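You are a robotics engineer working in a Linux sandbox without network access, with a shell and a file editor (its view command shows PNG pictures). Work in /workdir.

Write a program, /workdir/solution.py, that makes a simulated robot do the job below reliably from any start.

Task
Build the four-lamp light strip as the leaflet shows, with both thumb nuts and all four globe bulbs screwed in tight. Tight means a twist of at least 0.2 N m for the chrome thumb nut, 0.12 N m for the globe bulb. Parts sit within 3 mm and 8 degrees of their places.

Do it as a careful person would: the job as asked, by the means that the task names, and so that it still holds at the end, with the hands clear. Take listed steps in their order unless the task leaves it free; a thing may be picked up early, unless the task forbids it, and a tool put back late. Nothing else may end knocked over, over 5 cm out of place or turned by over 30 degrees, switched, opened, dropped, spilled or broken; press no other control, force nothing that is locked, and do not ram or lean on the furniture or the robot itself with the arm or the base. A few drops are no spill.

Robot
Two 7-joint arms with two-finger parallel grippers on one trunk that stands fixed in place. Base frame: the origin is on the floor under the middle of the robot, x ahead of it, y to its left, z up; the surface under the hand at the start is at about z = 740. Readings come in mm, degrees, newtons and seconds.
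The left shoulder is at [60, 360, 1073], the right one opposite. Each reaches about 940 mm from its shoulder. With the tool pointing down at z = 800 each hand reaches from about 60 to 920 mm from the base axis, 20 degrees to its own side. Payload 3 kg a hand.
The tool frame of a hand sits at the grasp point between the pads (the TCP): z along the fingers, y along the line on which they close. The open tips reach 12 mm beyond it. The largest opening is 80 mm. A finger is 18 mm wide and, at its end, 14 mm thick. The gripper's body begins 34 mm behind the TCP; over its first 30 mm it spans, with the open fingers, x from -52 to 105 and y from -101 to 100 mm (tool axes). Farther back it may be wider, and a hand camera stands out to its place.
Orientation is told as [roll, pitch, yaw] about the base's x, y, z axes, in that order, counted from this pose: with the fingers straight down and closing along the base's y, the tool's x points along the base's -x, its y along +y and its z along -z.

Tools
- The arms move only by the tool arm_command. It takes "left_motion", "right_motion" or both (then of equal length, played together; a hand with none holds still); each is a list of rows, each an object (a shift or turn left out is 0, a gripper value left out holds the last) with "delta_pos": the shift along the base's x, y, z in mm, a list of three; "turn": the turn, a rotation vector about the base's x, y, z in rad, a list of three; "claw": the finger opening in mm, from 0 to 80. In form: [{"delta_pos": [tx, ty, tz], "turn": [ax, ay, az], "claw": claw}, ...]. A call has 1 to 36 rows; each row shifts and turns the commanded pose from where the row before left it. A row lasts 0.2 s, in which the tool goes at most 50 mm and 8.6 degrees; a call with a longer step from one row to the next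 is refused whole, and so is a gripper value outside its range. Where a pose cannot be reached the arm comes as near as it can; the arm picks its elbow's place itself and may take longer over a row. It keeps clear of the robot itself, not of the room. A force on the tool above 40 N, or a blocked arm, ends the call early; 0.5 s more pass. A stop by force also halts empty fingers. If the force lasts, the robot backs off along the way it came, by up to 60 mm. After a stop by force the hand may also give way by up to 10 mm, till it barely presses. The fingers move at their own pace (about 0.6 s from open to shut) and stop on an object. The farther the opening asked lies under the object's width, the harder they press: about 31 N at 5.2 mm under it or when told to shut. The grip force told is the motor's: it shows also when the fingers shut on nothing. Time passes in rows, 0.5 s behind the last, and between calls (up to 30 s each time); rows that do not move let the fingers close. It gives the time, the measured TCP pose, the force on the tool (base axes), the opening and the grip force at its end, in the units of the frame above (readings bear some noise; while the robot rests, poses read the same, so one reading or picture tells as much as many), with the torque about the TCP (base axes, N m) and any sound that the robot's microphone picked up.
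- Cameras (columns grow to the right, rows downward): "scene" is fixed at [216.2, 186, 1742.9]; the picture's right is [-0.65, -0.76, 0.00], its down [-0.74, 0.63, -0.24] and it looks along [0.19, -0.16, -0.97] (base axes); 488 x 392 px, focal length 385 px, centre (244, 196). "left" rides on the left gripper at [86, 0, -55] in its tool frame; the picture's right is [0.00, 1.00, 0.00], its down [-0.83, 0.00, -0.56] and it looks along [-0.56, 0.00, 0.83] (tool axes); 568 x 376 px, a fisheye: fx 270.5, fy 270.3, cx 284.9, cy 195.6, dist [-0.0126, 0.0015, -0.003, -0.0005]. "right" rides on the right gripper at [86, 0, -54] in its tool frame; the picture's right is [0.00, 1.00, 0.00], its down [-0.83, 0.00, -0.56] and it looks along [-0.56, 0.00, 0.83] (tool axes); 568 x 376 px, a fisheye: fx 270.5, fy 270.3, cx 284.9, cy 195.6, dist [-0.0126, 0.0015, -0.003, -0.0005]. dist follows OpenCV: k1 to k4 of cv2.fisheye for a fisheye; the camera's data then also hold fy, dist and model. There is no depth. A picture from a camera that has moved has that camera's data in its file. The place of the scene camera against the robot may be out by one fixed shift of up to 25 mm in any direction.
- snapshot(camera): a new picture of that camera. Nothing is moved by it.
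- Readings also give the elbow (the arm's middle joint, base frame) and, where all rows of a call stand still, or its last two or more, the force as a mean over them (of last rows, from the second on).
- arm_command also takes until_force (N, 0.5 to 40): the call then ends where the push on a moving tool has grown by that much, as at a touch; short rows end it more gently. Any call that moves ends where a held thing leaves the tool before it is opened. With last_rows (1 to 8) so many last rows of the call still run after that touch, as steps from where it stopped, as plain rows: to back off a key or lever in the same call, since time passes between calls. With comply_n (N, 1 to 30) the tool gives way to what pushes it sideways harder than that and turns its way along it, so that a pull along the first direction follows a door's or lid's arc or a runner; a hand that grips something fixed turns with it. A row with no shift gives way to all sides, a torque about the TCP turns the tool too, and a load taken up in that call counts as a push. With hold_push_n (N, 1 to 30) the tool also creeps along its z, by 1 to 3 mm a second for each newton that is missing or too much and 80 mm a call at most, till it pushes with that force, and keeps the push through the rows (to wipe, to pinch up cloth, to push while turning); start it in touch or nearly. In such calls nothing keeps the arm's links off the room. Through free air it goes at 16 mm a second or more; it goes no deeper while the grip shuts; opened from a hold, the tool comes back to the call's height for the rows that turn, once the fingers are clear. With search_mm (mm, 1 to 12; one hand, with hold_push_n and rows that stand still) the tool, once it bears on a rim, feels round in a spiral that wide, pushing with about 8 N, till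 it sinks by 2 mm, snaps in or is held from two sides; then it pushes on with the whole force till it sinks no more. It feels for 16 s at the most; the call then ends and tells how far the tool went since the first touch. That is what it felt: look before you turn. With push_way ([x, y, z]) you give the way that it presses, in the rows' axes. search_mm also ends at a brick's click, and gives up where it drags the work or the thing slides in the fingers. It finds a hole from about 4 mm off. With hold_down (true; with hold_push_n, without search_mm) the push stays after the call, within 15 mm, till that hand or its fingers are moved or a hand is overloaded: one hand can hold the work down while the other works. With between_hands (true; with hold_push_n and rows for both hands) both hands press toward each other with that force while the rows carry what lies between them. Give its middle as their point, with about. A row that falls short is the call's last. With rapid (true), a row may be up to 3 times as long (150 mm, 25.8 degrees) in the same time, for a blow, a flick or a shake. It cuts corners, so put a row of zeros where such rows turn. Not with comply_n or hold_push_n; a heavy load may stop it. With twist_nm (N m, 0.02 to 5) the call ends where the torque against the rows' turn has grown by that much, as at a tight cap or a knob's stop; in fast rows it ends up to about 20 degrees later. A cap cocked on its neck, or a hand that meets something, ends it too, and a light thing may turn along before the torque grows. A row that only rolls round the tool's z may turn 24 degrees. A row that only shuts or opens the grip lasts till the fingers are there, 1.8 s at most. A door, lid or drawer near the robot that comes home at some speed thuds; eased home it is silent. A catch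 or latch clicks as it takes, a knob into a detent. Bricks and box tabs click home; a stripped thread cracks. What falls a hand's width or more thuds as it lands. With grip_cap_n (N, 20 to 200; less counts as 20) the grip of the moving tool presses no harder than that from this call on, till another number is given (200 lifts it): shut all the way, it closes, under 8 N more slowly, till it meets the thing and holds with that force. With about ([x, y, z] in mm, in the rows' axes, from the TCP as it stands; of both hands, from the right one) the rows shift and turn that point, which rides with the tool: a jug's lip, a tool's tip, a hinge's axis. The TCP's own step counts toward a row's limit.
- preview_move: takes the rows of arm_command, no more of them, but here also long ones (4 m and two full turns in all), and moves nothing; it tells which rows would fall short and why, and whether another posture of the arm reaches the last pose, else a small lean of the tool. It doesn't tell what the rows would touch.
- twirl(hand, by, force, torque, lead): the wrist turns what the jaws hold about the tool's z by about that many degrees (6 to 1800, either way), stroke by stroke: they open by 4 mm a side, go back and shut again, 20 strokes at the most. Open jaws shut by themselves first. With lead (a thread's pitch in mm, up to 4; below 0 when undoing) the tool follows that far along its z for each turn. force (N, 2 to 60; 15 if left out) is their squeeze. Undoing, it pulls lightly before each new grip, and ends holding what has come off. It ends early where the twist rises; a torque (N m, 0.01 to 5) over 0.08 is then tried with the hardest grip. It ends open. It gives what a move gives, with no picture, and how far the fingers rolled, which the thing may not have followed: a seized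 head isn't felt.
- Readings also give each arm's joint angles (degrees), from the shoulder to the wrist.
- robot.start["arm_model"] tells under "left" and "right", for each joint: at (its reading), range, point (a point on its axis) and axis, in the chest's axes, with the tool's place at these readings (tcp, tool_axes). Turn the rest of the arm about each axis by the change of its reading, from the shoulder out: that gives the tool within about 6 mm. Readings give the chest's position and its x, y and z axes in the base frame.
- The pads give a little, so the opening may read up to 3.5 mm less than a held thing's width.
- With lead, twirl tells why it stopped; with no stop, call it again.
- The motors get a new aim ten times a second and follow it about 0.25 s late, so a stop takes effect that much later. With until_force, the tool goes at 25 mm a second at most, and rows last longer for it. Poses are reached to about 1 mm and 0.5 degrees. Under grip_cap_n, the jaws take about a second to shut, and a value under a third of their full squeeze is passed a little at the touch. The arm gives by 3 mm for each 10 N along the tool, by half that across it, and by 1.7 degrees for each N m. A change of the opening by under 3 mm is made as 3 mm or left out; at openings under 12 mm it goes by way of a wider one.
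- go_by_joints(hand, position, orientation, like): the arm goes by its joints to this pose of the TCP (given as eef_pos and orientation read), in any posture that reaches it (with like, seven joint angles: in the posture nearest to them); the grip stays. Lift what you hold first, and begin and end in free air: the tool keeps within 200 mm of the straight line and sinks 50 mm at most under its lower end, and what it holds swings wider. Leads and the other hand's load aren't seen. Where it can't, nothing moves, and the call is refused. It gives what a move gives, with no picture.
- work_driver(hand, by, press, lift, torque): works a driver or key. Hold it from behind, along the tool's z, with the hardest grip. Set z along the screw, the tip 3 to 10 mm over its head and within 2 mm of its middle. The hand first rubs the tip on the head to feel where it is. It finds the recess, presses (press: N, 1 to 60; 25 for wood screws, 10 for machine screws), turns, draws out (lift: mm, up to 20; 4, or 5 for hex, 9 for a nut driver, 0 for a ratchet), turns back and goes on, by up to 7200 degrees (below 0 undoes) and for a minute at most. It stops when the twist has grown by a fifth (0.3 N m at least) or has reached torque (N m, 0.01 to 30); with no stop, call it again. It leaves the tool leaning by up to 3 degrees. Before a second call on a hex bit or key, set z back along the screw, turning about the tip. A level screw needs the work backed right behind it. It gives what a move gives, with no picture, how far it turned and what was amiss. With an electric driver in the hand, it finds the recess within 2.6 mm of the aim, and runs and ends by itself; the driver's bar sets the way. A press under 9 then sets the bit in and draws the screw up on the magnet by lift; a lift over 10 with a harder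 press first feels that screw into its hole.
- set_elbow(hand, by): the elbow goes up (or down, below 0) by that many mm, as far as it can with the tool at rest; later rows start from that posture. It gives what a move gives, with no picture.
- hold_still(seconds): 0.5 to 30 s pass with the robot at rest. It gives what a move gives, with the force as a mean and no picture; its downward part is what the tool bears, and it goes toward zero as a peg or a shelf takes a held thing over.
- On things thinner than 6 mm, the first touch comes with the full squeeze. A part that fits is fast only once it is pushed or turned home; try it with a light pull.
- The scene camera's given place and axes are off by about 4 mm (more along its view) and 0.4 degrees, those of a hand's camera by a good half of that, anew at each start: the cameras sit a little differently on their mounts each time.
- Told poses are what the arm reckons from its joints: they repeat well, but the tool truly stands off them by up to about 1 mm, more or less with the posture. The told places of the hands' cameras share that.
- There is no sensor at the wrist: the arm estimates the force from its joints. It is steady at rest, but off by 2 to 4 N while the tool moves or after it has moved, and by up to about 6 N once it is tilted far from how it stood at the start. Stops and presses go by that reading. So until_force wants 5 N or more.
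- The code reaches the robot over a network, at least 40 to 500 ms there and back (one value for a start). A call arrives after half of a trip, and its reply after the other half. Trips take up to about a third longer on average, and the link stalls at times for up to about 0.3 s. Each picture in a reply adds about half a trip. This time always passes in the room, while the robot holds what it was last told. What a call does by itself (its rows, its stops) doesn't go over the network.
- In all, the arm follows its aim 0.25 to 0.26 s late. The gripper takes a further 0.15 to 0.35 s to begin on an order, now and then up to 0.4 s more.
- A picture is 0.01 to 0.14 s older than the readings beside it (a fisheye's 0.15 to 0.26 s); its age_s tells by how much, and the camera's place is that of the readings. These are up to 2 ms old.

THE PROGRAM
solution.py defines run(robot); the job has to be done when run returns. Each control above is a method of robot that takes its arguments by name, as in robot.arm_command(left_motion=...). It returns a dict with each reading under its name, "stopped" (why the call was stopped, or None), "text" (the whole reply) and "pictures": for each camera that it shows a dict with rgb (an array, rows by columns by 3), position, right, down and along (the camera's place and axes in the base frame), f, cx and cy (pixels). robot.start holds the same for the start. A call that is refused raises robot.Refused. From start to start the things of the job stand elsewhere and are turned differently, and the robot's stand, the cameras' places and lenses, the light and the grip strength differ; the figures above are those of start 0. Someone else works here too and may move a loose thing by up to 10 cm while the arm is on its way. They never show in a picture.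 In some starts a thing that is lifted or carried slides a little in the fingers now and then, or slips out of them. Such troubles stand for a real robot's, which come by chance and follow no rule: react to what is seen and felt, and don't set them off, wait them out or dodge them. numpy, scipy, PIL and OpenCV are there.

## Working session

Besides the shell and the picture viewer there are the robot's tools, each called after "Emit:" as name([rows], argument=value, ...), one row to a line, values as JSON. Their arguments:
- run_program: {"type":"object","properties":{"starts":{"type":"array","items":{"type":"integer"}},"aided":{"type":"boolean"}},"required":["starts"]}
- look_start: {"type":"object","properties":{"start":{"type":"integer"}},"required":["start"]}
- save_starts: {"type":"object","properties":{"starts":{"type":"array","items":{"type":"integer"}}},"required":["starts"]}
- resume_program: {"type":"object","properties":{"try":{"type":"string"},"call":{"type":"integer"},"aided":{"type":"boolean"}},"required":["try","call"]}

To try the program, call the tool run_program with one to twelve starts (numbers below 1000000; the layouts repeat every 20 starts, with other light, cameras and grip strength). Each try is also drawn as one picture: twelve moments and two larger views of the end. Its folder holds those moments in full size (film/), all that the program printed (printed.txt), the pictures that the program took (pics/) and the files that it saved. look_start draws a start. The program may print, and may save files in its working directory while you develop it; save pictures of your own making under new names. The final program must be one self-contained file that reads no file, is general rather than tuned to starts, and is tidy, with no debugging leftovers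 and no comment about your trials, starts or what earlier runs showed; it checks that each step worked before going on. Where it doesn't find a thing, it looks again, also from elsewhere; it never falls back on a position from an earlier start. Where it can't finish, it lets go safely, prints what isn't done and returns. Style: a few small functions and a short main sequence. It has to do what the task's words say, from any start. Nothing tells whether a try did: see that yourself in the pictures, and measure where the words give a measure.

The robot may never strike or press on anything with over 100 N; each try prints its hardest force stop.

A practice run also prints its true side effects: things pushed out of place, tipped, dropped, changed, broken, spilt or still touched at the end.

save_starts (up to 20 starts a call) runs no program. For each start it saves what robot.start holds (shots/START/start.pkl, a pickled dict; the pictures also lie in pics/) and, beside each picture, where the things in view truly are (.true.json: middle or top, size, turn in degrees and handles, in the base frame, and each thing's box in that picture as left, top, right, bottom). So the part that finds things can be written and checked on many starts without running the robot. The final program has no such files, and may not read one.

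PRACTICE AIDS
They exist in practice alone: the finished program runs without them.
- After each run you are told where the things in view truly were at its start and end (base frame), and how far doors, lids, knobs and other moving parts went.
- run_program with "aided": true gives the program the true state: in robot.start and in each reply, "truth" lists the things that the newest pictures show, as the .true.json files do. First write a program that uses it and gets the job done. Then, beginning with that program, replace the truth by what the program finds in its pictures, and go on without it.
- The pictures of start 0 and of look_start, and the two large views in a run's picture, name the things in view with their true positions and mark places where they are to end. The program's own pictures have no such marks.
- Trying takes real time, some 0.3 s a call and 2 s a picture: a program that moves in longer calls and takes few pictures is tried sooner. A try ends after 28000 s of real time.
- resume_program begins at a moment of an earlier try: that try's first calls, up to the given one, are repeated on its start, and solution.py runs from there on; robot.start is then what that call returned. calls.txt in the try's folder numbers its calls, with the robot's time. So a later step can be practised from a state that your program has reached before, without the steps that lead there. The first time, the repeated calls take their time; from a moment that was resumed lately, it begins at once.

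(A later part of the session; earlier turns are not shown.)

Emit:
run_program(starts=[1,2,5,6], aided=true)

```text
start 1: the program ran to its end; ended at 1655 s after 724 calls; force stops 0; side effects: none; picture: runs/039_start1/film.png
truly, at the start (base frame, mm): porcelain lampholder middle [333.0, 220.0, 775.0], turned -90.0 degrees; brass lamp sleeve middle [397.0, 222.0, 764.0], turned -90.0 degrees; porcelain lampholder middle [333.0, 155.0, 775.0], turned -90.0 degrees; brass lamp sleeve middle [397.0, 155.0, 764.0], turned -90.0 degrees; porcelain lampholder middle [333.0, -55.0, 775.0], turned -90.0 degrees; brass lamp sleeve middle [397.0, -55.0, 764.0], turned -90.0 degrees; porcelain lampholder middle [333.0, -120.0, 775.0], turned -90.0 degrees; brass lamp sleeve middle [397.0, -122.0, 764.0], turned -90.0 degrees; black spacer middle [333.0, 85.0, 762.0], turned -90.0 degrees; black spacer middle [333.0, 15.0, 762.0], turned -90.0 degrees; chrome lamp cover middle [573.0, 50.0, 762.0], turned -90.0 degrees; chrome thumb nut middle [397.0, 85.0, 761.0], turned -90.0 degrees; chrome thumb nut middle [397.0, 15.0, 761.0], turned -90.0 degrees; globe bulb middle [335.0, 295.0, 789.0], turned -90.0 degrees; globe bulb middle [419.0, 295.0, 789.0], turned -90.0 degrees; globe bulb middle [335.0, -195.0, 789.0], turned -90.0 degrees
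truly, at the end (base frame, mm): porcelain lampholder middle [485.0, 207.0, 779.0], turned -179.0 degrees; brass lamp sleeve middle [403.0, 239.0, 768.0], turned -174.0 degrees; porcelain lampholder middle [485.0, 102.0, 779.0], turned -90.0 degrees; porcelain lampholder middle [485.0, -3.0, 779.0], turned -91.0 degrees; brass lamp sleeve middle [485.0, -4.0, 791.0], turned -74.0 degrees; porcelain lampholder middle [485.0, -108.0, 779.0], turned -90.0 degrees; brass lamp sleeve middle [397.0, -122.0, 764.0], turned -90.0 degrees; chrome lamp cover middle [485.0, 50.0, 768.0], turned -90.0 degrees; chrome thumb nut middle [485.0, 155.0, 794.0], turned -90.0 degrees; chrome thumb nut middle [472.0, -54.0, 790.0], turned 90.0 degrees; globe bulb middle [335.0, 295.0, 789.0], turned -90.0 degrees; globe bulb middle [335.0, -195.0, 789.0], turned -90.0 degrees; globe bulb middle [419.0, -195.0, 789.0], turned -90.0 degrees; lamp parts board middle [455.0, 50.0, 755.0], turned -90.0 degrees; lamp back pan middle [485.0, 50.0, 772.0], turned -90.0 degrees
t 0.0 TRUE [439.0, -111.0, 775.0] foot 752.0 yaw -90.0 tilt 0
391 FOUND AGAIN lampholder [423.51 174.91 764.84] yaw 1.14 tilt 92.8 mid [401.47 179.76 763.75] TRUE [401.0, 180.0, 764.0] foot 751.0 yaw -13.0 tilt 92
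437 FOUND AGAIN sleeve [398.9  148.65 750.67] yaw -0.56 tilt 0.0 TRUE [398.0, 149.0, 764.0] foot 752.0 yaw -94.0 tilt 0
496 FOUND AGAIN lampholder [377.62 482.93 750.59] yaw -37.39 tilt 90.0 mid [390.49 501.51 750.59] TRUE [389.0, 501.0, 752.0] foot 739.0 yaw -125.0 tilt 92
496 SET ASIDE
581 FOUND AGAIN lampholder [400.53 502.87 738.67] yaw 15.04 tilt 0.0 TRUE [400.0, 503.0, 763.0] foot 740.0 yaw -164.0 tilt 0
581 SET ASIDE
691 FOUND AGAIN spacer [362.86 -22.93 757.21] yaw -100.35 tilt 89.3 mid [353.53 -26.33 757.34] TRUE [353.0, -26.0, 759.0] foot 749.0 yaw -69.0 tilt 90
752 FOUND AGAIN spacer [399.94 505.39 738.67] yaw -0.36 tilt 0.0 TRUE [399.0, 505.0, 750.0] foot 740.0 yaw -100.0 tilt 180
752 SET ASIDE
837 FOUND AGAIN spacer [393.04 115.49 757.17] yaw -171.47 tilt 88.6 mid [383.12 115.28 757.4 ] TRUE [383.0, 116.0, 759.0] foot 749.0 yaw -89.0 tilt 90
837 IN THE WAY sleeve [398.94 148.19 750.67] yaw -0.50 tilt 0.0
902 FOUND AGAIN sleeve [390.99 499.86 738.67] yaw 20.58 tilt 0.0 TRUE [390.0, 500.0, 752.0] foot 740.0 yaw 66.0 tilt 0
902 SET ASIDE
958 FOUND AGAIN spacer [439.36 424.07 738.67] yaw -0.15 tilt 0.0 TRUE [438.0, 424.0, 750.0] foot 740.0 yaw -98.0 tilt 0
958 SET ASIDE
1043 FOUND AGAIN cover [573.28  49.59 750.67] yaw 89.84 tilt 0.0 TRUE [573.0, 50.0, 762.0] foot 752.0 yaw -90.0 tilt 0
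1143 FOUND AGAIN thumb nut [353.06   2.69 771.56] yaw 79.73 tilt 160.4 mid [351.84  -0.12 762.95] TRUE [352.0, 2.0, 761.0] foot 752.0 yaw -51.0 tilt 180
1182 FOUND AGAIN thumb nut [352.44   1.31 768.26] yaw 80.58 tilt 166.0 mid [352.13  -0.89 759.39] TRUE [352.0, 2.0, 761.0] foot 752.0 yaw -51.0 tilt 180
1278 FOUND AGAIN thumb nut [439.75 518.36 738.67] yaw -40.12 tilt 0.0 TRUE [437.0, 518.0, 752.0] foot 735.0 yaw 104.0 tilt 90
1278 SET ASIDE
1388 FOUND AGAIN thumb nut [390.82  84.15 750.67] yaw -0.85 tilt 0.0 TRUE [391.0, 85.0, 761.0] foot 752.0 yaw -90.0 tilt 0
1529 FOUND AGAIN sleeve [402.4  249.87 763.49] yaw -75.92 tilt 89.1 mid [403.6  238.29 763.67] TRUE [403.0, 239.0, 768.0] foot 745.0 yaw -174.0 tilt 90
1550 IN THE WAY bulb [419.83 294.97 750.67] yaw 0.80 tilt 0.0
1618 FOUND AGAIN bulb [462.   498.66 713.77] yaw 0.00 tilt 0.0 TRUE [460.0, 499.0, 777.0] foot 738.0 yaw -76.0 tilt 177
1618 SET ASIDE
1650 FAILED there is no room to put a sleeve down

start 2: the program ran to its end; ended at 714 s after 282 calls; force stops 1, the hardest at 58 N; side effects: none; picture: runs/039_start2/film.png
truly, at the start (base frame, mm): porcelain lampholder middle [333.0, 220.0, 775.0], turned -90.0 degrees; brass lamp sleeve middle [397.0, 222.0, 764.0], turned -90.0 degrees; porcelain lampholder middle [333.0, 155.0, 775.0], turned -90.0 degrees; brass lamp sleeve middle [397.0, 155.0, 764.0], turned -90.0 degrees; porcelain lampholder middle [333.0, -55.0, 775.0], turned -90.0 degrees; brass lamp sleeve middle [397.0, -55.0, 764.0], turned -90.0 degrees; porcelain lampholder middle [333.0, -120.0, 775.0], turned -90.0 degrees; brass lamp sleeve middle [397.0, -122.0, 764.0], turned -90.0 degrees; black spacer middle [333.0, 85.0, 762.0], turned -90.0 degrees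; black spacer middle [333.0, 15.0, 762.0], turned -90.0 degrees; chrome lamp cover middle [573.0, 50.0, 762.0], turned -90.0 degrees; chrome thumb nut middle [397.0, 85.0, 761.0], turned -90.0 degrees; chrome thumb nut middle [397.0, 15.0, 761.0], turned -90.0 degrees; globe bulb middle [335.0, 295.0, 789.0], turned -90.0 degrees; globe bulb middle [419.0, 295.0, 789.0], turned -90.0 degrees; globe bulb middle [335.0, -195.0, 789.0], turned -90.0 degrees
truly, at the end (base frame, mm): porcelain lampholder middle [333.0, 220.0, 775.0], turned -90.0 degrees; brass lamp sleeve middle [397.0, 222.0, 764.0], turned -90.0 degrees; porcelain lampholder middle [486.0, 102.0, 779.0], turned 180.0 degrees; brass lamp sleeve middle [341.0, 159.0, 764.0], turned -91.0 degrees; porcelain lampholder middle [485.0, -3.0, 779.0], turned -90.0 degrees; brass lamp sleeve middle [397.0, -55.0, 764.0], turned -90.0 degrees; porcelain lampholder middle [420.0, 502.0, 763.0], turned -75.0 degrees; brass lamp sleeve middle [397.0, -122.0, 764.0], turned -90.0 degrees; black spacer middle [333.0, 85.0, 762.0], turned -90.0 degrees; black spacer middle [333.0, 15.0, 762.0], turned -90.0 degrees; chrome lamp cover middle [573.0, 50.0, 762.0], turned -90.0 degrees; chrome thumb nut middle [397.0, 85.0, 761.0], turned -90.0 degrees; chrome thumb nut middle [397.0, 15.0, 761.0], turned -90.0 degrees; globe bulb middle [335.0, -195.0, 789.0], turned -90.0 degrees; globe bulb middle [419.0, -195.0, 789.0], turned -90.0 degrees; lamp back pan middle [485.0, 50.0, 772.0], turned -90.0 degrees
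106 FOUND AGAIN lampholder [356.36 -47.27 751.09] yaw 0.25 tilt 0.0 TRUE [356.0, -47.0, 775.0] foot 752.0 yaw -90.0 tilt 0
188 FOUND AGAIN lampholder [402.24 131.04 763.52] yaw 150.07 tilt 90.9 mid [411.6  110.47 763.16] TRUE [411.0, 111.0, 764.0] foot 751.0 yaw 114.0 tilt 92
232 FOUND AGAIN sleeve [341.44 159.07 751.09] yaw 0.92 tilt 0.0 TRUE [341.0, 159.0, 764.0] foot 752.0 yaw -91.0 tilt 0
292 FOUND AGAIN lampholder [430.43 503.59 753.98] yaw 24.10 tilt 95.1 mid [408.28 499.56 751.98] TRUE [407.0, 499.0, 752.0] foot 739.0 yaw 10.0 tilt 92
292 SET ASIDE
361 FOUND AGAIN lampholder [418.82 502.49 739.09] yaw 14.05 tilt 0.0 TRUE [418.0, 502.0, 763.0] foot 740.0 yaw -165.0 tilt 0
361 SET ASIDE
454 FOUND AGAIN lampholder [338.81 -97.1  763.59] yaw -46.98 tilt 91.8 mid [324.4  -79.7  762.87] TRUE [324.0, -80.0, 764.0] foot 751.0 yaw -140.0 tilt 92
525 FOUND AGAIN lampholder [420.73 501.98 739.09] yaw 14.00 tilt 0.0 TRUE [420.0, 502.0, 763.0] foot 740.0 yaw -75.0 tilt 0
525 SET ASIDE
568   reply [420.8 502.2 779.3] 22.3 stopped in row 1 (left hand): the force on the tool passed its limit at 58 N (the readings are from after the stop); the commanded pose is now the measured one
680 FAILED a lampholder is lost

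start 5: the program ran to its end; ended at 468 s after 159 calls; force stops 1, the hardest at 40 N; side effects: none; picture: runs/039_start5/film.png
truly, at the start (base frame, mm): porcelain lampholder middle [333.0, 220.0, 775.0], turned -90.0 degrees; brass lamp sleeve middle [397.0, 222.0, 764.0], turned -90.0 degrees; porcelain lampholder middle [333.0, 155.0, 775.0], turned -90.0 degrees; brass lamp sleeve middle [397.0, 155.0, 764.0], turned -90.0 degrees; porcelain lampholder middle [333.0, -55.0, 775.0], turned -90.0 degrees; brass lamp sleeve middle [397.0, -55.0, 764.0], turned -90.0 degrees; porcelain lampholder middle [333.0, -120.0, 775.0], turned -90.0 degrees; brass lamp sleeve middle [397.0, -122.0, 764.0], turned -90.0 degrees; black spacer middle [333.0, 85.0, 762.0], turned -90.0 degrees; black spacer middle [333.0, 15.0, 762.0], turned -90.0 degrees; chrome lamp cover middle [573.0, 50.0, 762.0], turned -90.0 degrees; chrome thumb nut middle [397.0, 85.0, 761.0], turned -90.0 degrees; chrome thumb nut middle [397.0, 15.0, 761.0], turned -90.0 degrees; globe bulb middle [335.0, 295.0, 789.0], turned -90.0 degrees; globe bulb middle [419.0, 295.0, 789.0], turned -90.0 degrees; globe bulb middle [335.0, -195.0, 789.0], turned -90.0 degrees
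truly, at the end (base frame, mm): porcelain lampholder middle [333.0, 220.0, 775.0], turned -90.0 degrees; brass lamp sleeve middle [397.0, 222.0, 764.0], turned -90.0 degrees; porcelain lampholder middle [333.0, 155.0, 775.0], turned -90.0 degrees; brass lamp sleeve middle [397.0, 155.0, 764.0], turned -90.0 degrees; porcelain lampholder middle [400.0, 502.0, 763.0], turned 15.0 degrees; brass lamp sleeve middle [396.0, -55.0, 764.0], turned -88.0 degrees; porcelain lampholder middle [333.0, -120.0, 775.0], turned -90.0 degrees; brass lamp sleeve middle [397.0, -122.0, 764.0], turned -90.0 degrees; black spacer middle [333.0, 85.0, 762.0], turned -90.0 degrees; black spacer middle [333.0, 15.0, 762.0], turned -90.0 degrees; chrome lamp cover middle [573.0, 50.0, 762.0], turned -90.0 degrees; chrome thumb nut middle [397.0, 85.0, 761.0], turned -90.0 degrees; chrome thumb nut middle [397.0, 15.0, 761.0], turned -91.0 degrees; globe bulb middle [335.0, 295.0, 789.0], turned -90.0 degrees; globe bulb middle [419.0, 295.0, 789.0], turned -90.0 degrees; globe bulb middle [335.0, -195.0, 789.0], turned -90.0 degrees
114 FOUND AGAIN lampholder [400.88 -29.36 763.21] yaw -93.71 tilt 90.4 mid [410.76  -9.04 763.05] TRUE [411.0, -9.0, 764.0] foot 750.0 yaw 64.0 tilt 92
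189 FOUND AGAIN lampholder [394.09 477.25 752.37] yaw -76.92 tilt 92.8 mid [390.39 499.52 751.28] TRUE [391.0, 500.0, 752.0] foot 739.0 yaw 100.0 tilt 92
189 SET ASIDE
261 FOUND AGAIN lampholder [399.95 502.93 739.24] yaw 14.78 tilt 0.0 TRUE [400.0, 503.0, 763.0] foot 740.0 yaw 15.0 tilt 0
261 SET ASIDE
314   reply [400.2 501.7 778.9] 22.3 stopped in row 1 (left hand): the force on the tool passed its limit at 40 N (the readings are from after the stop); the commanded pose is now the measured one
433 FAILED a lampholder is lost

start 6: the program ran to its end; ended at 1713 s after 708 calls; force stops 1, the hardest at 48 N; side effects: none; picture: runs/039_start6/film.png
truly, at the start (base frame, mm): porcelain lampholder middle [333.0, 220.0, 775.0], turned -90.0 degrees; brass lamp sleeve middle [397.0, 222.0, 764.0], turned -90.0 degrees; porcelain lampholder middle [333.0, 155.0, 775.0], turned -90.0 degrees; brass lamp sleeve middle [397.0, 155.0, 764.0], turned -90.0 degrees; porcelain lampholder middle [333.0, -55.0, 775.0], turned -90.0 degrees; brass lamp sleeve middle [397.0, -55.0, 764.0], turned -90.0 degrees; porcelain lampholder middle [333.0, -120.0, 775.0], turned -90.0 degrees; brass lamp sleeve middle [397.0, -122.0, 764.0], turned -90.0 degrees; black spacer middle [333.0, 85.0, 762.0], turned -90.0 degrees; black spacer middle [333.0, 15.0, 762.0], turned -90.0 degrees; chrome lamp cover middle [573.0, 50.0, 762.0], turned -90.0 degrees; chrome thumb nut middle [397.0, 85.0, 761.0], turned -90.0 degrees; chrome thumb nut middle [397.0, 15.0, 761.0], turned -90.0 degrees; globe bulb middle [335.0, 295.0, 789.0], turned -90.0 degrees; globe bulb middle [419.0, 295.0, 789.0], turned -90.0 degrees; globe bulb middle [335.0, -195.0, 789.0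], turned -90.0 degrees
truly, at the end (base frame, mm): porcelain lampholder middle [485.0, 207.0, 779.0], turned 180.0 degrees; brass lamp sleeve middle [397.0, 222.0, 764.0], turned -90.0 degrees; porcelain lampholder middle [485.0, 102.0, 779.0], turned -91.0 degrees; brass lamp sleeve middle [397.0, 155.0, 764.0], turned -90.0 degrees; porcelain lampholder middle [485.0, -2.0, 779.0], turned -90.0 degrees; brass lamp sleeve middle [397.0, -55.0, 764.0], turned -90.0 degrees; porcelain lampholder middle [485.0, -108.0, 779.0], turned -90.0 degrees; brass lamp sleeve middle [397.0, -122.0, 764.0], turned -90.0 degrees; black spacer middle [486.0, 155.0, 766.0], turned -156.0 degrees; black spacer middle [486.0, -56.0, 766.0], turned -98.0 degrees; chrome lamp cover middle [530.0, 49.0, 769.0], turned -90.0 degrees; chrome thumb nut middle [397.0, 85.0, 761.0], turned -90.0 degrees; chrome thumb nut middle [397.0, 15.0, 761.0], turned -90.0 degrees; globe bulb middle [335.0, 295.0, 789.0], turned -90.0 degrees; globe bulb middle [419.0, 295.0, 789.0], turned -90.0 degrees; globe bulb middle [335.0, -195.0, 789.0], turned -90.0 degrees
7 tilt 89.7 mid [318.88  19.49 757.7 ] TRUE [319.0, 19.0, 759.0] foot 749.0 yaw -102.0 tilt 90
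790 FOUND AGAIN spacer [381.5  500.18 746.19] yaw 146.42 tilt 90.1 mid [391.27 501.93 746.17] TRUE [391.0, 502.0, 747.0] foot 737.0 yaw 101.0 tilt 90
790 SET ASIDE
843 FOUND AGAIN spacer [401.31 503.75 739.39] yaw -0.53 tilt 0.0 TRUE [402.0, 504.0, 750.0] foot 740.0 yaw -53.0 tilt 0
843 SET ASIDE
936 FOUND AGAIN spacer [327.98  81.52 756.77] yaw -150.39 tilt 85.8 mid [318.29  79.5  757.49] TRUE [319.0, 79.0, 759.0] foot 749.0 yaw -80.0 tilt 90
991 FOUND AGAIN spacer [404.26 504.52 739.39] yaw -0.65 tilt 0.0 TRUE [404.0, 504.0, 750.0] foot 740.0 yaw -118.0 tilt 0
991 SET ASIDE
1076 FOUND AGAIN cover [527.81  49.48 756.98] yaw 90.00 tilt 11.5 mid [529.88  49.48 767.22] TRUE [530.0, 49.0, 769.0] foot 752.0 yaw -90.0 tilt 13
1131 FOUND AGAIN cover [527.82  49.57 756.96] yaw 90.00 tilt 11.8 mid [529.95  49.57 767.19] TRUE [530.0, 49.0, 769.0] foot 752.0 yaw -90.0 tilt 13
1188 FOUND AGAIN cover [527.9   49.58 756.91] yaw 90.01 tilt 11.6 mid [530.01  49.58 767.15] TRUE [530.0, 49.0, 769.0] foot 752.0 yaw -90.0 tilt 13
1243 FOUND AGAIN cover [527.92  49.51 756.87] yaw 90.01 tilt 11.6 mid [530.02  49.51 767.11] TRUE [530.0, 49.0, 769.0] foot 752.0 yaw -90.0 tilt 13
1298 FOUND AGAIN cover [527.92  49.65 756.93] yaw 90.00 tilt 11.5 mid [530.01  49.66 767.17] TRUE [530.0, 49.0, 769.0] foot 752.0 yaw -90.0 tilt 13
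1354 FOUND AGAIN cover [527.8   49.45 757.02] yaw 90.00 tilt 11.7 mid [529.92  49.45 767.26] TRUE [530.0, 49.0, 769.0] foot 752.0 yaw -90.0 tilt 13
1407 FOUND AGAIN cover [527.78  49.5  756.94] yaw 90.04 tilt 11.8 mid [529.92  49.51 767.16] TRUE [530.0, 49.0, 769.0] foot 752.0 yaw -90.0 tilt 13
1462 FOUND AGAIN cover [527.9   49.6  756.82] yaw 90.03 tilt 11.5 mid [529.98  49.6  767.07] TRUE [530.0, 49.0, 769.0] foot 752.0 yaw -90.0 tilt 13
1516 FOUND AGAIN cover [527.86  49.54 756.98] yaw 90.02 tilt 11.7 mid [529.99  49.55 767.21] TRUE [530.0, 49.0, 769.0] foot 752.0 yaw -90.0 tilt 13
1571 FOUND AGAIN cover [528.02  49.49 756.82] yaw 90.00 tilt 11.5 mid [530.11  49.49 767.06] TRUE [530.0, 49.0, 769.0] foot 752.0 yaw -90.0 tilt 13
1627 FOUND AGAIN cover [527.8   49.61 756.82] yaw 90.01 tilt 11.7 mid [529.93  49.62 767.05] TRUE [530.0, 49.0, 769.0] foot 752.0 yaw -90.0 tilt 13
1682 FOUND AGAIN cover [527.86  49.63 756.87] yaw 89.99 tilt 11.8 mid [530.    49.63 767.1 ] TRUE [530.0, 49.0, 769.0] foot 752.0 yaw -90.0 tilt 12
1682 FAILED a cover doesn't go into its place
```

```bash
cd /workdir; awk '$1>=250' runs/039_start5/log.txt | cut -c1-260; echo; awk '$1>=520 && $1<=600' runs/039_start2/log.txt | cut -c1-260
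```

```text
 252.4 look 20 [429.8 565.6 882.6] [ 0.  15.   0.1] cmd [429.8 565.6 882.6] [ 0.1 15.   0. ]
 256.3 look 21 [429.4 435.1 880.6] [ 0.  15.   0.1] cmd [429.66 435.04 880.99] [ 0.04 15.    0.  ]
 261.1 look 22 [389.2 459.7 880.7] [  0.   15.  -90.3] cmd [389.58 459.88 881.03] [-90.12  15.     0.  ]
 261.1   search 29s [('0.74', 'lampholder [400.01 503.   739.52] yaw 14.78 tilt 0.2'), ('0.15', 'lampholder [382.11 473.13 772.96] yaw 128.71 tilt 89.5 mid [393.58 492.6  773.16]'), ('0.14', 'lampholder [393.38 512.57 768.99] yaw 78.13 tilt 1.5')]
 261.1   search 10s [('0.74', 'lampholder [400.03 502.99 739.46] yaw 15.03 tilt 0.2')]
 261.1 FOUND AGAIN lampholder [399.95 502.93 739.24] yaw 14.78 tilt 0.0 TRUE [400.0, 503.0, 763.0] foot 740.0 yaw 15.0 tilt 0
 261.1 SET ASIDE
 298.4   joints [  4.7  15.1  28.9 119.9  -9.8  47.3  39.4] UNWOUND
 298.4   handiest 12 (array([399.95, 502.93, 778.24]), array([0., 0., 0.]), 41) 83.7
 304.8 look 23 [399.7 502.2 849. ] [-0.1 -0.2  0.1] cmd [399.85 502.64 849.27] [ 0.04 -0.08 -0.04]
 304.8   follow back pan [484.63  48.78 751.24] yaw 89.98 tilt 0.0
 304.8   measure True lampholder [399.84 502.88 739.24] yaw 15.23 tilt 0.0 [0.75 1.  ] TRUE [400.0, 503.0, 763.0] foot 740.0 yaw 15.0 tilt 0
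 308.2 look 24 [400.5 502.2 808.3] [-0.1 -0.2  0.1] cmd [399.84 502.88 808.44] [ 0.04 -0.08 -0.04]
 308.2   measure True lampholder [399.63 502.91 739.24] yaw 14.96 tilt 0.0 [0.68 1.  ] TRUE [400.0, 503.0, 763.0] foot 740.0 yaw 15.0 tilt 0
 312.7   lower 778.2 True [400.3 501.7 778.4] F [0.3 1.  0.9] 
 314.0   reply [400.2 501.7 778.9] 22.3 stopped in row 1 (left hand): the force on the tool passed its limit at 40 N (the readings are from after the stop); the commanded pose is now the measured one
 314.0   hold 22.3 [ 0.7  -0.   39.65]
 314.0   handiest 3 (array([485.16,  -3.86, 794.9 ]), array([-14.88,  -0.2 ,   0.  ]), 34) 14.0
 327.6 look 25 [486.1  -4.5 818.5] [  0.   -0.2 -14.8] cmd [486.1  -4.5 818.5] [-14.8  -0.2   0. ]
 327.6   follow back pan [484.54  49.99 751.24] yaw 89.96 tilt 0.0
 327.6   grasp [ 0.69 -0.13 39.14] axis [ -0.2   -0.03 -57.3 ] lampholder [485.53  -4.49 779.35] yaw 0.08 tilt 0.0 [-0.08  0.83] TRUE [333.0, -120.0, 775.0] foot 752.0 yaw -90.0 tilt 0
 327.6   seat lampholder [484.58  -2.59 755.24] yaw 89.96 tilt 0.0
 332.4   lower 791.9 True [485.4  -3.8 791.9] F [-0.8  0.3  1.1] 
 332.4   inserted True
 334.8 look 26 [485.   -3.5 846.8] [  0.   -0.2 -14.8] cmd [485.15  -2.59 846.89] [-14.92  -0.2   -0.03]
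 334.8   follow back pan [484.58  49.97 751.24] yaw 89.93 tilt 0.0
 334.8   measure False lampholder [484.86  -3.74 755.24] yaw 0.06 tilt 0.0 [0.01 0.89] TRUE [333.0, -120.0, 775.0] foot 752.0 yaw -90.0 tilt 0
 339.5 look 27 [524.5  60.5 881.3] [ 0.1 14.9 -0.1] cmd [524.72  60.96 881.27] [-0.04 14.96  0.04]
 342.5 look 28 [524.6 -68.8 881.2] [ 0.1 14.9 -0.1] cmd [524.76 -68.76 881.23] [-0.04 14.96  0.04]
 347.3 look 29 [484.9 -44.3 881.6] [ -0.3  15.1 -89.9] cmd [484.88 -43.96 881.39] [-89.96  15.04  -0.12]
 347.3   search 20s [('0.23', 'lampholder [477.31 -49.28 743.69] yaw -0.90 tilt 3.2'), ('0.19', 'lampholder [461.72 -23.99 813.19] yaw -178.56 tilt 92.0 mid [484.3  -23.92 812.42]'), ('0.18', 'lampholder [476.34 -39.1  758.62] yaw -159.60 tilt 91.8 mid [476.48
 347.3   search 7s [('0.29', 'lampholder [477.23  -6.44 766.79] yaw 0.88 tilt 170.7 mid [474.26  -4.31 744.49]'), ('0.23', 'lampholder [476.26 -42.54 797.57] yaw -179.80 tilt 179.2 mid [476.49 -42.35 774.97]')]
 377.4 look 30 [579.9  34.6 940.5] [  0.   15.2 -45. ] cmd [580.15  34.93 940.95] [-45.    15.08   0.  ]
 382.3 look 31 [388.9  34.9 941.2] [   0.2   15.  -134.7] cmd [389.2   35.05 941.23] [-134.88   15.      0.08]
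 385.9 look 32 [444.7  -3.6 940.8] [  -0.1   14.7 -179.8] cmd [444.8   -3.68 941.07] [-179.92   14.88   -0.04]
 385.9   search 40s [('0.25', 'lampholder [657.96   6.4  784.19] yaw -87.53 tilt 89.0 mid [680.37   3.47 784.59]'), ('0.21', 'lampholder [650.33   6.47 742.49] yaw -5.22 tilt 9.5'), ('0.18', 'lampholder [636.73  14.21 806.43] yaw -7.84 tilt 84.2 mid [659.06  1
 385.9   search 4s [('0.26', 'lampholder [661.43   5.28 781.07] yaw -128.18 tilt 93.3 mid [683.75   1.98 779.78]'), ('0.21', 'lampholder [652.73   8.5  790.98] yaw 78.08 tilt 176.8 mid [652.2    7.34 768.41]')]
 424.8 look 33 [ 524.7  147.  1050.8] [ 0.  14.7 -0.2] cmd [ 524.8   146.56 1051.07] [-0.08 14.88  0.  ]
 428.6 look 34 [ 525.5 -152.6 1050.5] [ 0.  15.1  0.1] cmd [ 525.5 -152.6 1050.5] [ 0.1 15.1  0. ]
 433.3 look 35 [ 485.   -43.5 1052.6] [ -0.1  14.9 -90. ] cmd [ 485.   -43.5 1052.6] [-90.   14.9  -0.1]
 433.3   search 223s [('0.20', 'lampholder [662.37  35.41 772.71] yaw 82.70 tilt 12.5 mid [657.76  37.06 794.78]'), ('0.18', 'lampholder [683.14 160.68 771.92] yaw 105.28 tilt 94.9 mid [680.86 138.28 769.97]'), ('0.17', 'lampholder [666.74  21.11 809.58] yaw -
 433.3   search 6s [('0.26', 'lampholder [676.34 139.82 784.31] yaw 173.39 tilt 157.6 mid [684.76 141.59 763.42]'), ('0.25', 'lampholder [646.11  35.46 811.64] yaw 175.45 tilt 157.7 mid [654.7   35.58 790.73]')]
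 433.3 FAILED a lampholder is lost

 520.5 look 49 [451.8 434.3 880.7] [ 0.1 15.1  0. ] cmd [451.44 434.29 880.93] [ 0.   15.04  0.04]
 524.8 look 50 [411.5 458.2 880.6] [ -0.2  15.2 -89.9] cmd [411.5 458.2 880.6] [-89.9  15.2  -0.2]
 524.8   search 36s [('0.74', 'lampholder [420.81 502.06 739.12] yaw 14.00 tilt 0.3'), ('0.15', 'lampholder [403.24 471.81 772.81] yaw 22.58 tilt 89.4 mid [414.75 491.26 773.03]'), ('0.07', 'lampholder [418.95 500.8  758.19] yaw 95.45 tilt 91.2 mid [398.42 491
 524.8   search 12s [('0.74', 'lampholder [420.8  502.06 739.1 ] yaw 14.26 tilt 0.3')]
 524.8 FOUND AGAIN lampholder [420.73 501.98 739.09] yaw 14.00 tilt 0.0 TRUE [420.0, 502.0, 763.0] foot 740.0 yaw -75.0 tilt 0
 524.8 SET ASIDE
 524.8   joints [-58.6 -12.7  48.6 164.1 -14.4  22.4 -87.2] 
 524.8   handiest 12 (array([420.73, 501.98, 778.09]), array([0., 0., 0.]), 41) 82.1
 560.4 look 51 [420.9 502.6 849.4] [ 0.4  0.  -0.1] cmd [420.8  502.23 849.33] [-0.04  0.    0.16]
 560.4   follow back pan [485.27  49.61 751.09] yaw 90.01 tilt 0.0
 560.4   measure True lampholder [420.75 502.21 739.09] yaw 14.68 tilt 0.0 [0.77 1.  ] TRUE [420.0, 502.0, 763.0] foot 740.0 yaw -75.0 tilt 0
 563.3 look 52 [420.9 502.5 808.3] [ 0.3  0.1 -0.1] cmd [420.75 502.21 808.29] [-0.04  0.    0.16]
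 563.3   measure True lampholder [420.62 502.08 739.09] yaw 14.97 tilt 0.0 [0.66 1.  ] TRUE [420.0, 502.0, 763.0] foot 740.0 yaw -75.0 tilt 0
 567.3   lower 778.1 True [420.9 502.2 778.9] F [ 2.1  0.3 -1.6] 
 568.4   reply [420.8 502.2 779.3] 22.3 stopped in row 1 (left hand): the force on the tool passed its limit at 58 N (the readings are from after the stop); the commanded pose is now the measured one
 568.4   hold 22.3 [ 0.18 -0.   40.21]
 568.4   handiest 3 (array([ 485.48, -107.94,  795.3 ]), array([-15.06,   0.  ,   0.  ]), 34) 8.6
 582.5 look 53 [ 486.4 -108.3  820.3] [  0.    0.  -15.1] cmd [ 486.4 -108.3  820.3] [-15.1   0.    0. ]
 582.5   follow back pan [485.87  49.46 751.09] yaw 89.85 tilt 0.0
 582.5   grasp [ 0.17  0.03 39.99] axis [ -0.     0.01 -57.3 ] lampholder [ 486.24 -108.23  780.31] yaw 0.02 tilt 0.0 [-0.    0.84] TRUE [485.0, -3.0, 779.0] foot 756.0 yaw -90.0 tilt 0
 582.5   seat lampholder [ 485.4  -108.15  755.09] yaw 89.85 tilt 0.0
 586.8   lower 792.6 True [ 485.6 -108.3  792.4] F [ 2.   2.3 -0.7] 
 586.8   inserted True
 589.0 look 54 [ 485.5 -108.   847.2] [  0.    0.  -15.1] cmd [ 485.55 -108.23  847.58] [-15.27  -0.     0.01]
 589.0   follow back pan [486.07  49.7  751.09] yaw 89.86 tilt 0.0
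 589.0   measure False lampholder [ 485.68 -107.99  755.09] yaw 0.04 tilt 0.0 [0.06 0.89] TRUE [485.0, -3.0, 779.0] foot 756.0 yaw -90.0 tilt 0
 593.1 look 55 [525.4 -43.2 880.9] [-0.1 15.1  0.2] cmd [525.57 -43.07 881.01] [ 0.08 15.04 -0.04]
 595.7 look 56 [ 524.6 -173.1  881. ] [ 0.  15.1  0.2] cmd [ 525.25 -173.03  881.05] [ 0.08 15.04  0.  ]
```

```bash
cd /workdir && grep -n -B8 -A4 "passed its limit" runs/039_start6/log.txt | cut -c1-220; grep -l "passed its limit" runs/*/log.txt; grep -n "^ *2[0-9][0-9]" runs/039_start2/calls.txt | awk '$0 ~ /56[0-9]\./' | cut -c1-200; head -3 runs/039_start2/calls.txt | cut -c1-200
```

```text
106- 361.6   joints [  3.1  15.3  30.5 119.8 -10.3  47.7  39.6] UNWOUND
107- 361.6   handiest 12 (array([399.73, 503.39, 778.39]), array([0., 0., 0.]), 41) 83.4
108- 367.7 look 32 [399.6 503.2 849.7] [-0.3 -0.4  0.2] cmd [399.68 503.31 849.63] [ 0.08 -0.16 -0.12]
109- 367.7   follow back pan [485.    49.3  751.39] yaw 90.02 tilt 0.0
110- 367.7   measure True lampholder [399.58 503.15 739.39] yaw 14.70 tilt 0.0 [0.76 1.  ] TRUE [400.0, 503.0, 763.0] foot 740.0 yaw -75.0 tilt 0
111- 370.8 look 33 [399.5 503.4 808.6] [-0.3 -0.4  0.2] cmd [399.58 503.15 808.59] [ 0.08 -0.16 -0.12]
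112- 370.8   measure True lampholder [399.53 503.05 739.39] yaw 14.85 tilt 0.0 [0.67 1.  ] TRUE [400.0, 503.0, 763.0] foot 740.0 yaw -75.0 tilt 0
113- 375.0   lower 778.4 True [399.3 503.4 779. ] F [ 0.4 -0.5 -1.6] 
114: 376.2   reply [399.2 503.5 779.2] 22.3 stopped in row 1 (left hand): the force on the tool passed its limit at 48 N (the readings are from after the stop); the commanded pose is now the measured one
115- 376.2   hold 22.3 [-0.05  0.   39.81]
116- 376.2   handiest 3 (array([484.67, 101.88, 795.2 ]), array([-14.64,  -0.4 ,   0.  ]), 34) 14.1
117- 388.3 look 34 [485.4 102.  818.4] [ -0.2  -0.8 -14.4] cmd [484.96 101.93 818.28] [-14.54  -0.56  -0.08]
118- 388.3   follow back pan [484.84  50.07 751.39] yaw 89.97 tilt 0.0
runs/014_start1/log.txt
runs/022_start17/log.txt
runs/026_start3/log.txt
runs/029_start6/log.txt
runs/039_start2/log.txt
runs/039_start5/log.txt
runs/039_start6/log.txt
234:234 560.4 s arm_command
235:235 560.5 s snapshot
236:236 563.3 s arm_command
237:237 563.4 s snapshot
238:238 564.4 s arm_command
239:239 567.3 s arm_command
240:240 568.4 s arm_command
241:241 568.6 s preview_move
1 4.2 s arm_command
2 4.3 s preview_move
3 5.4 s arm_command
```

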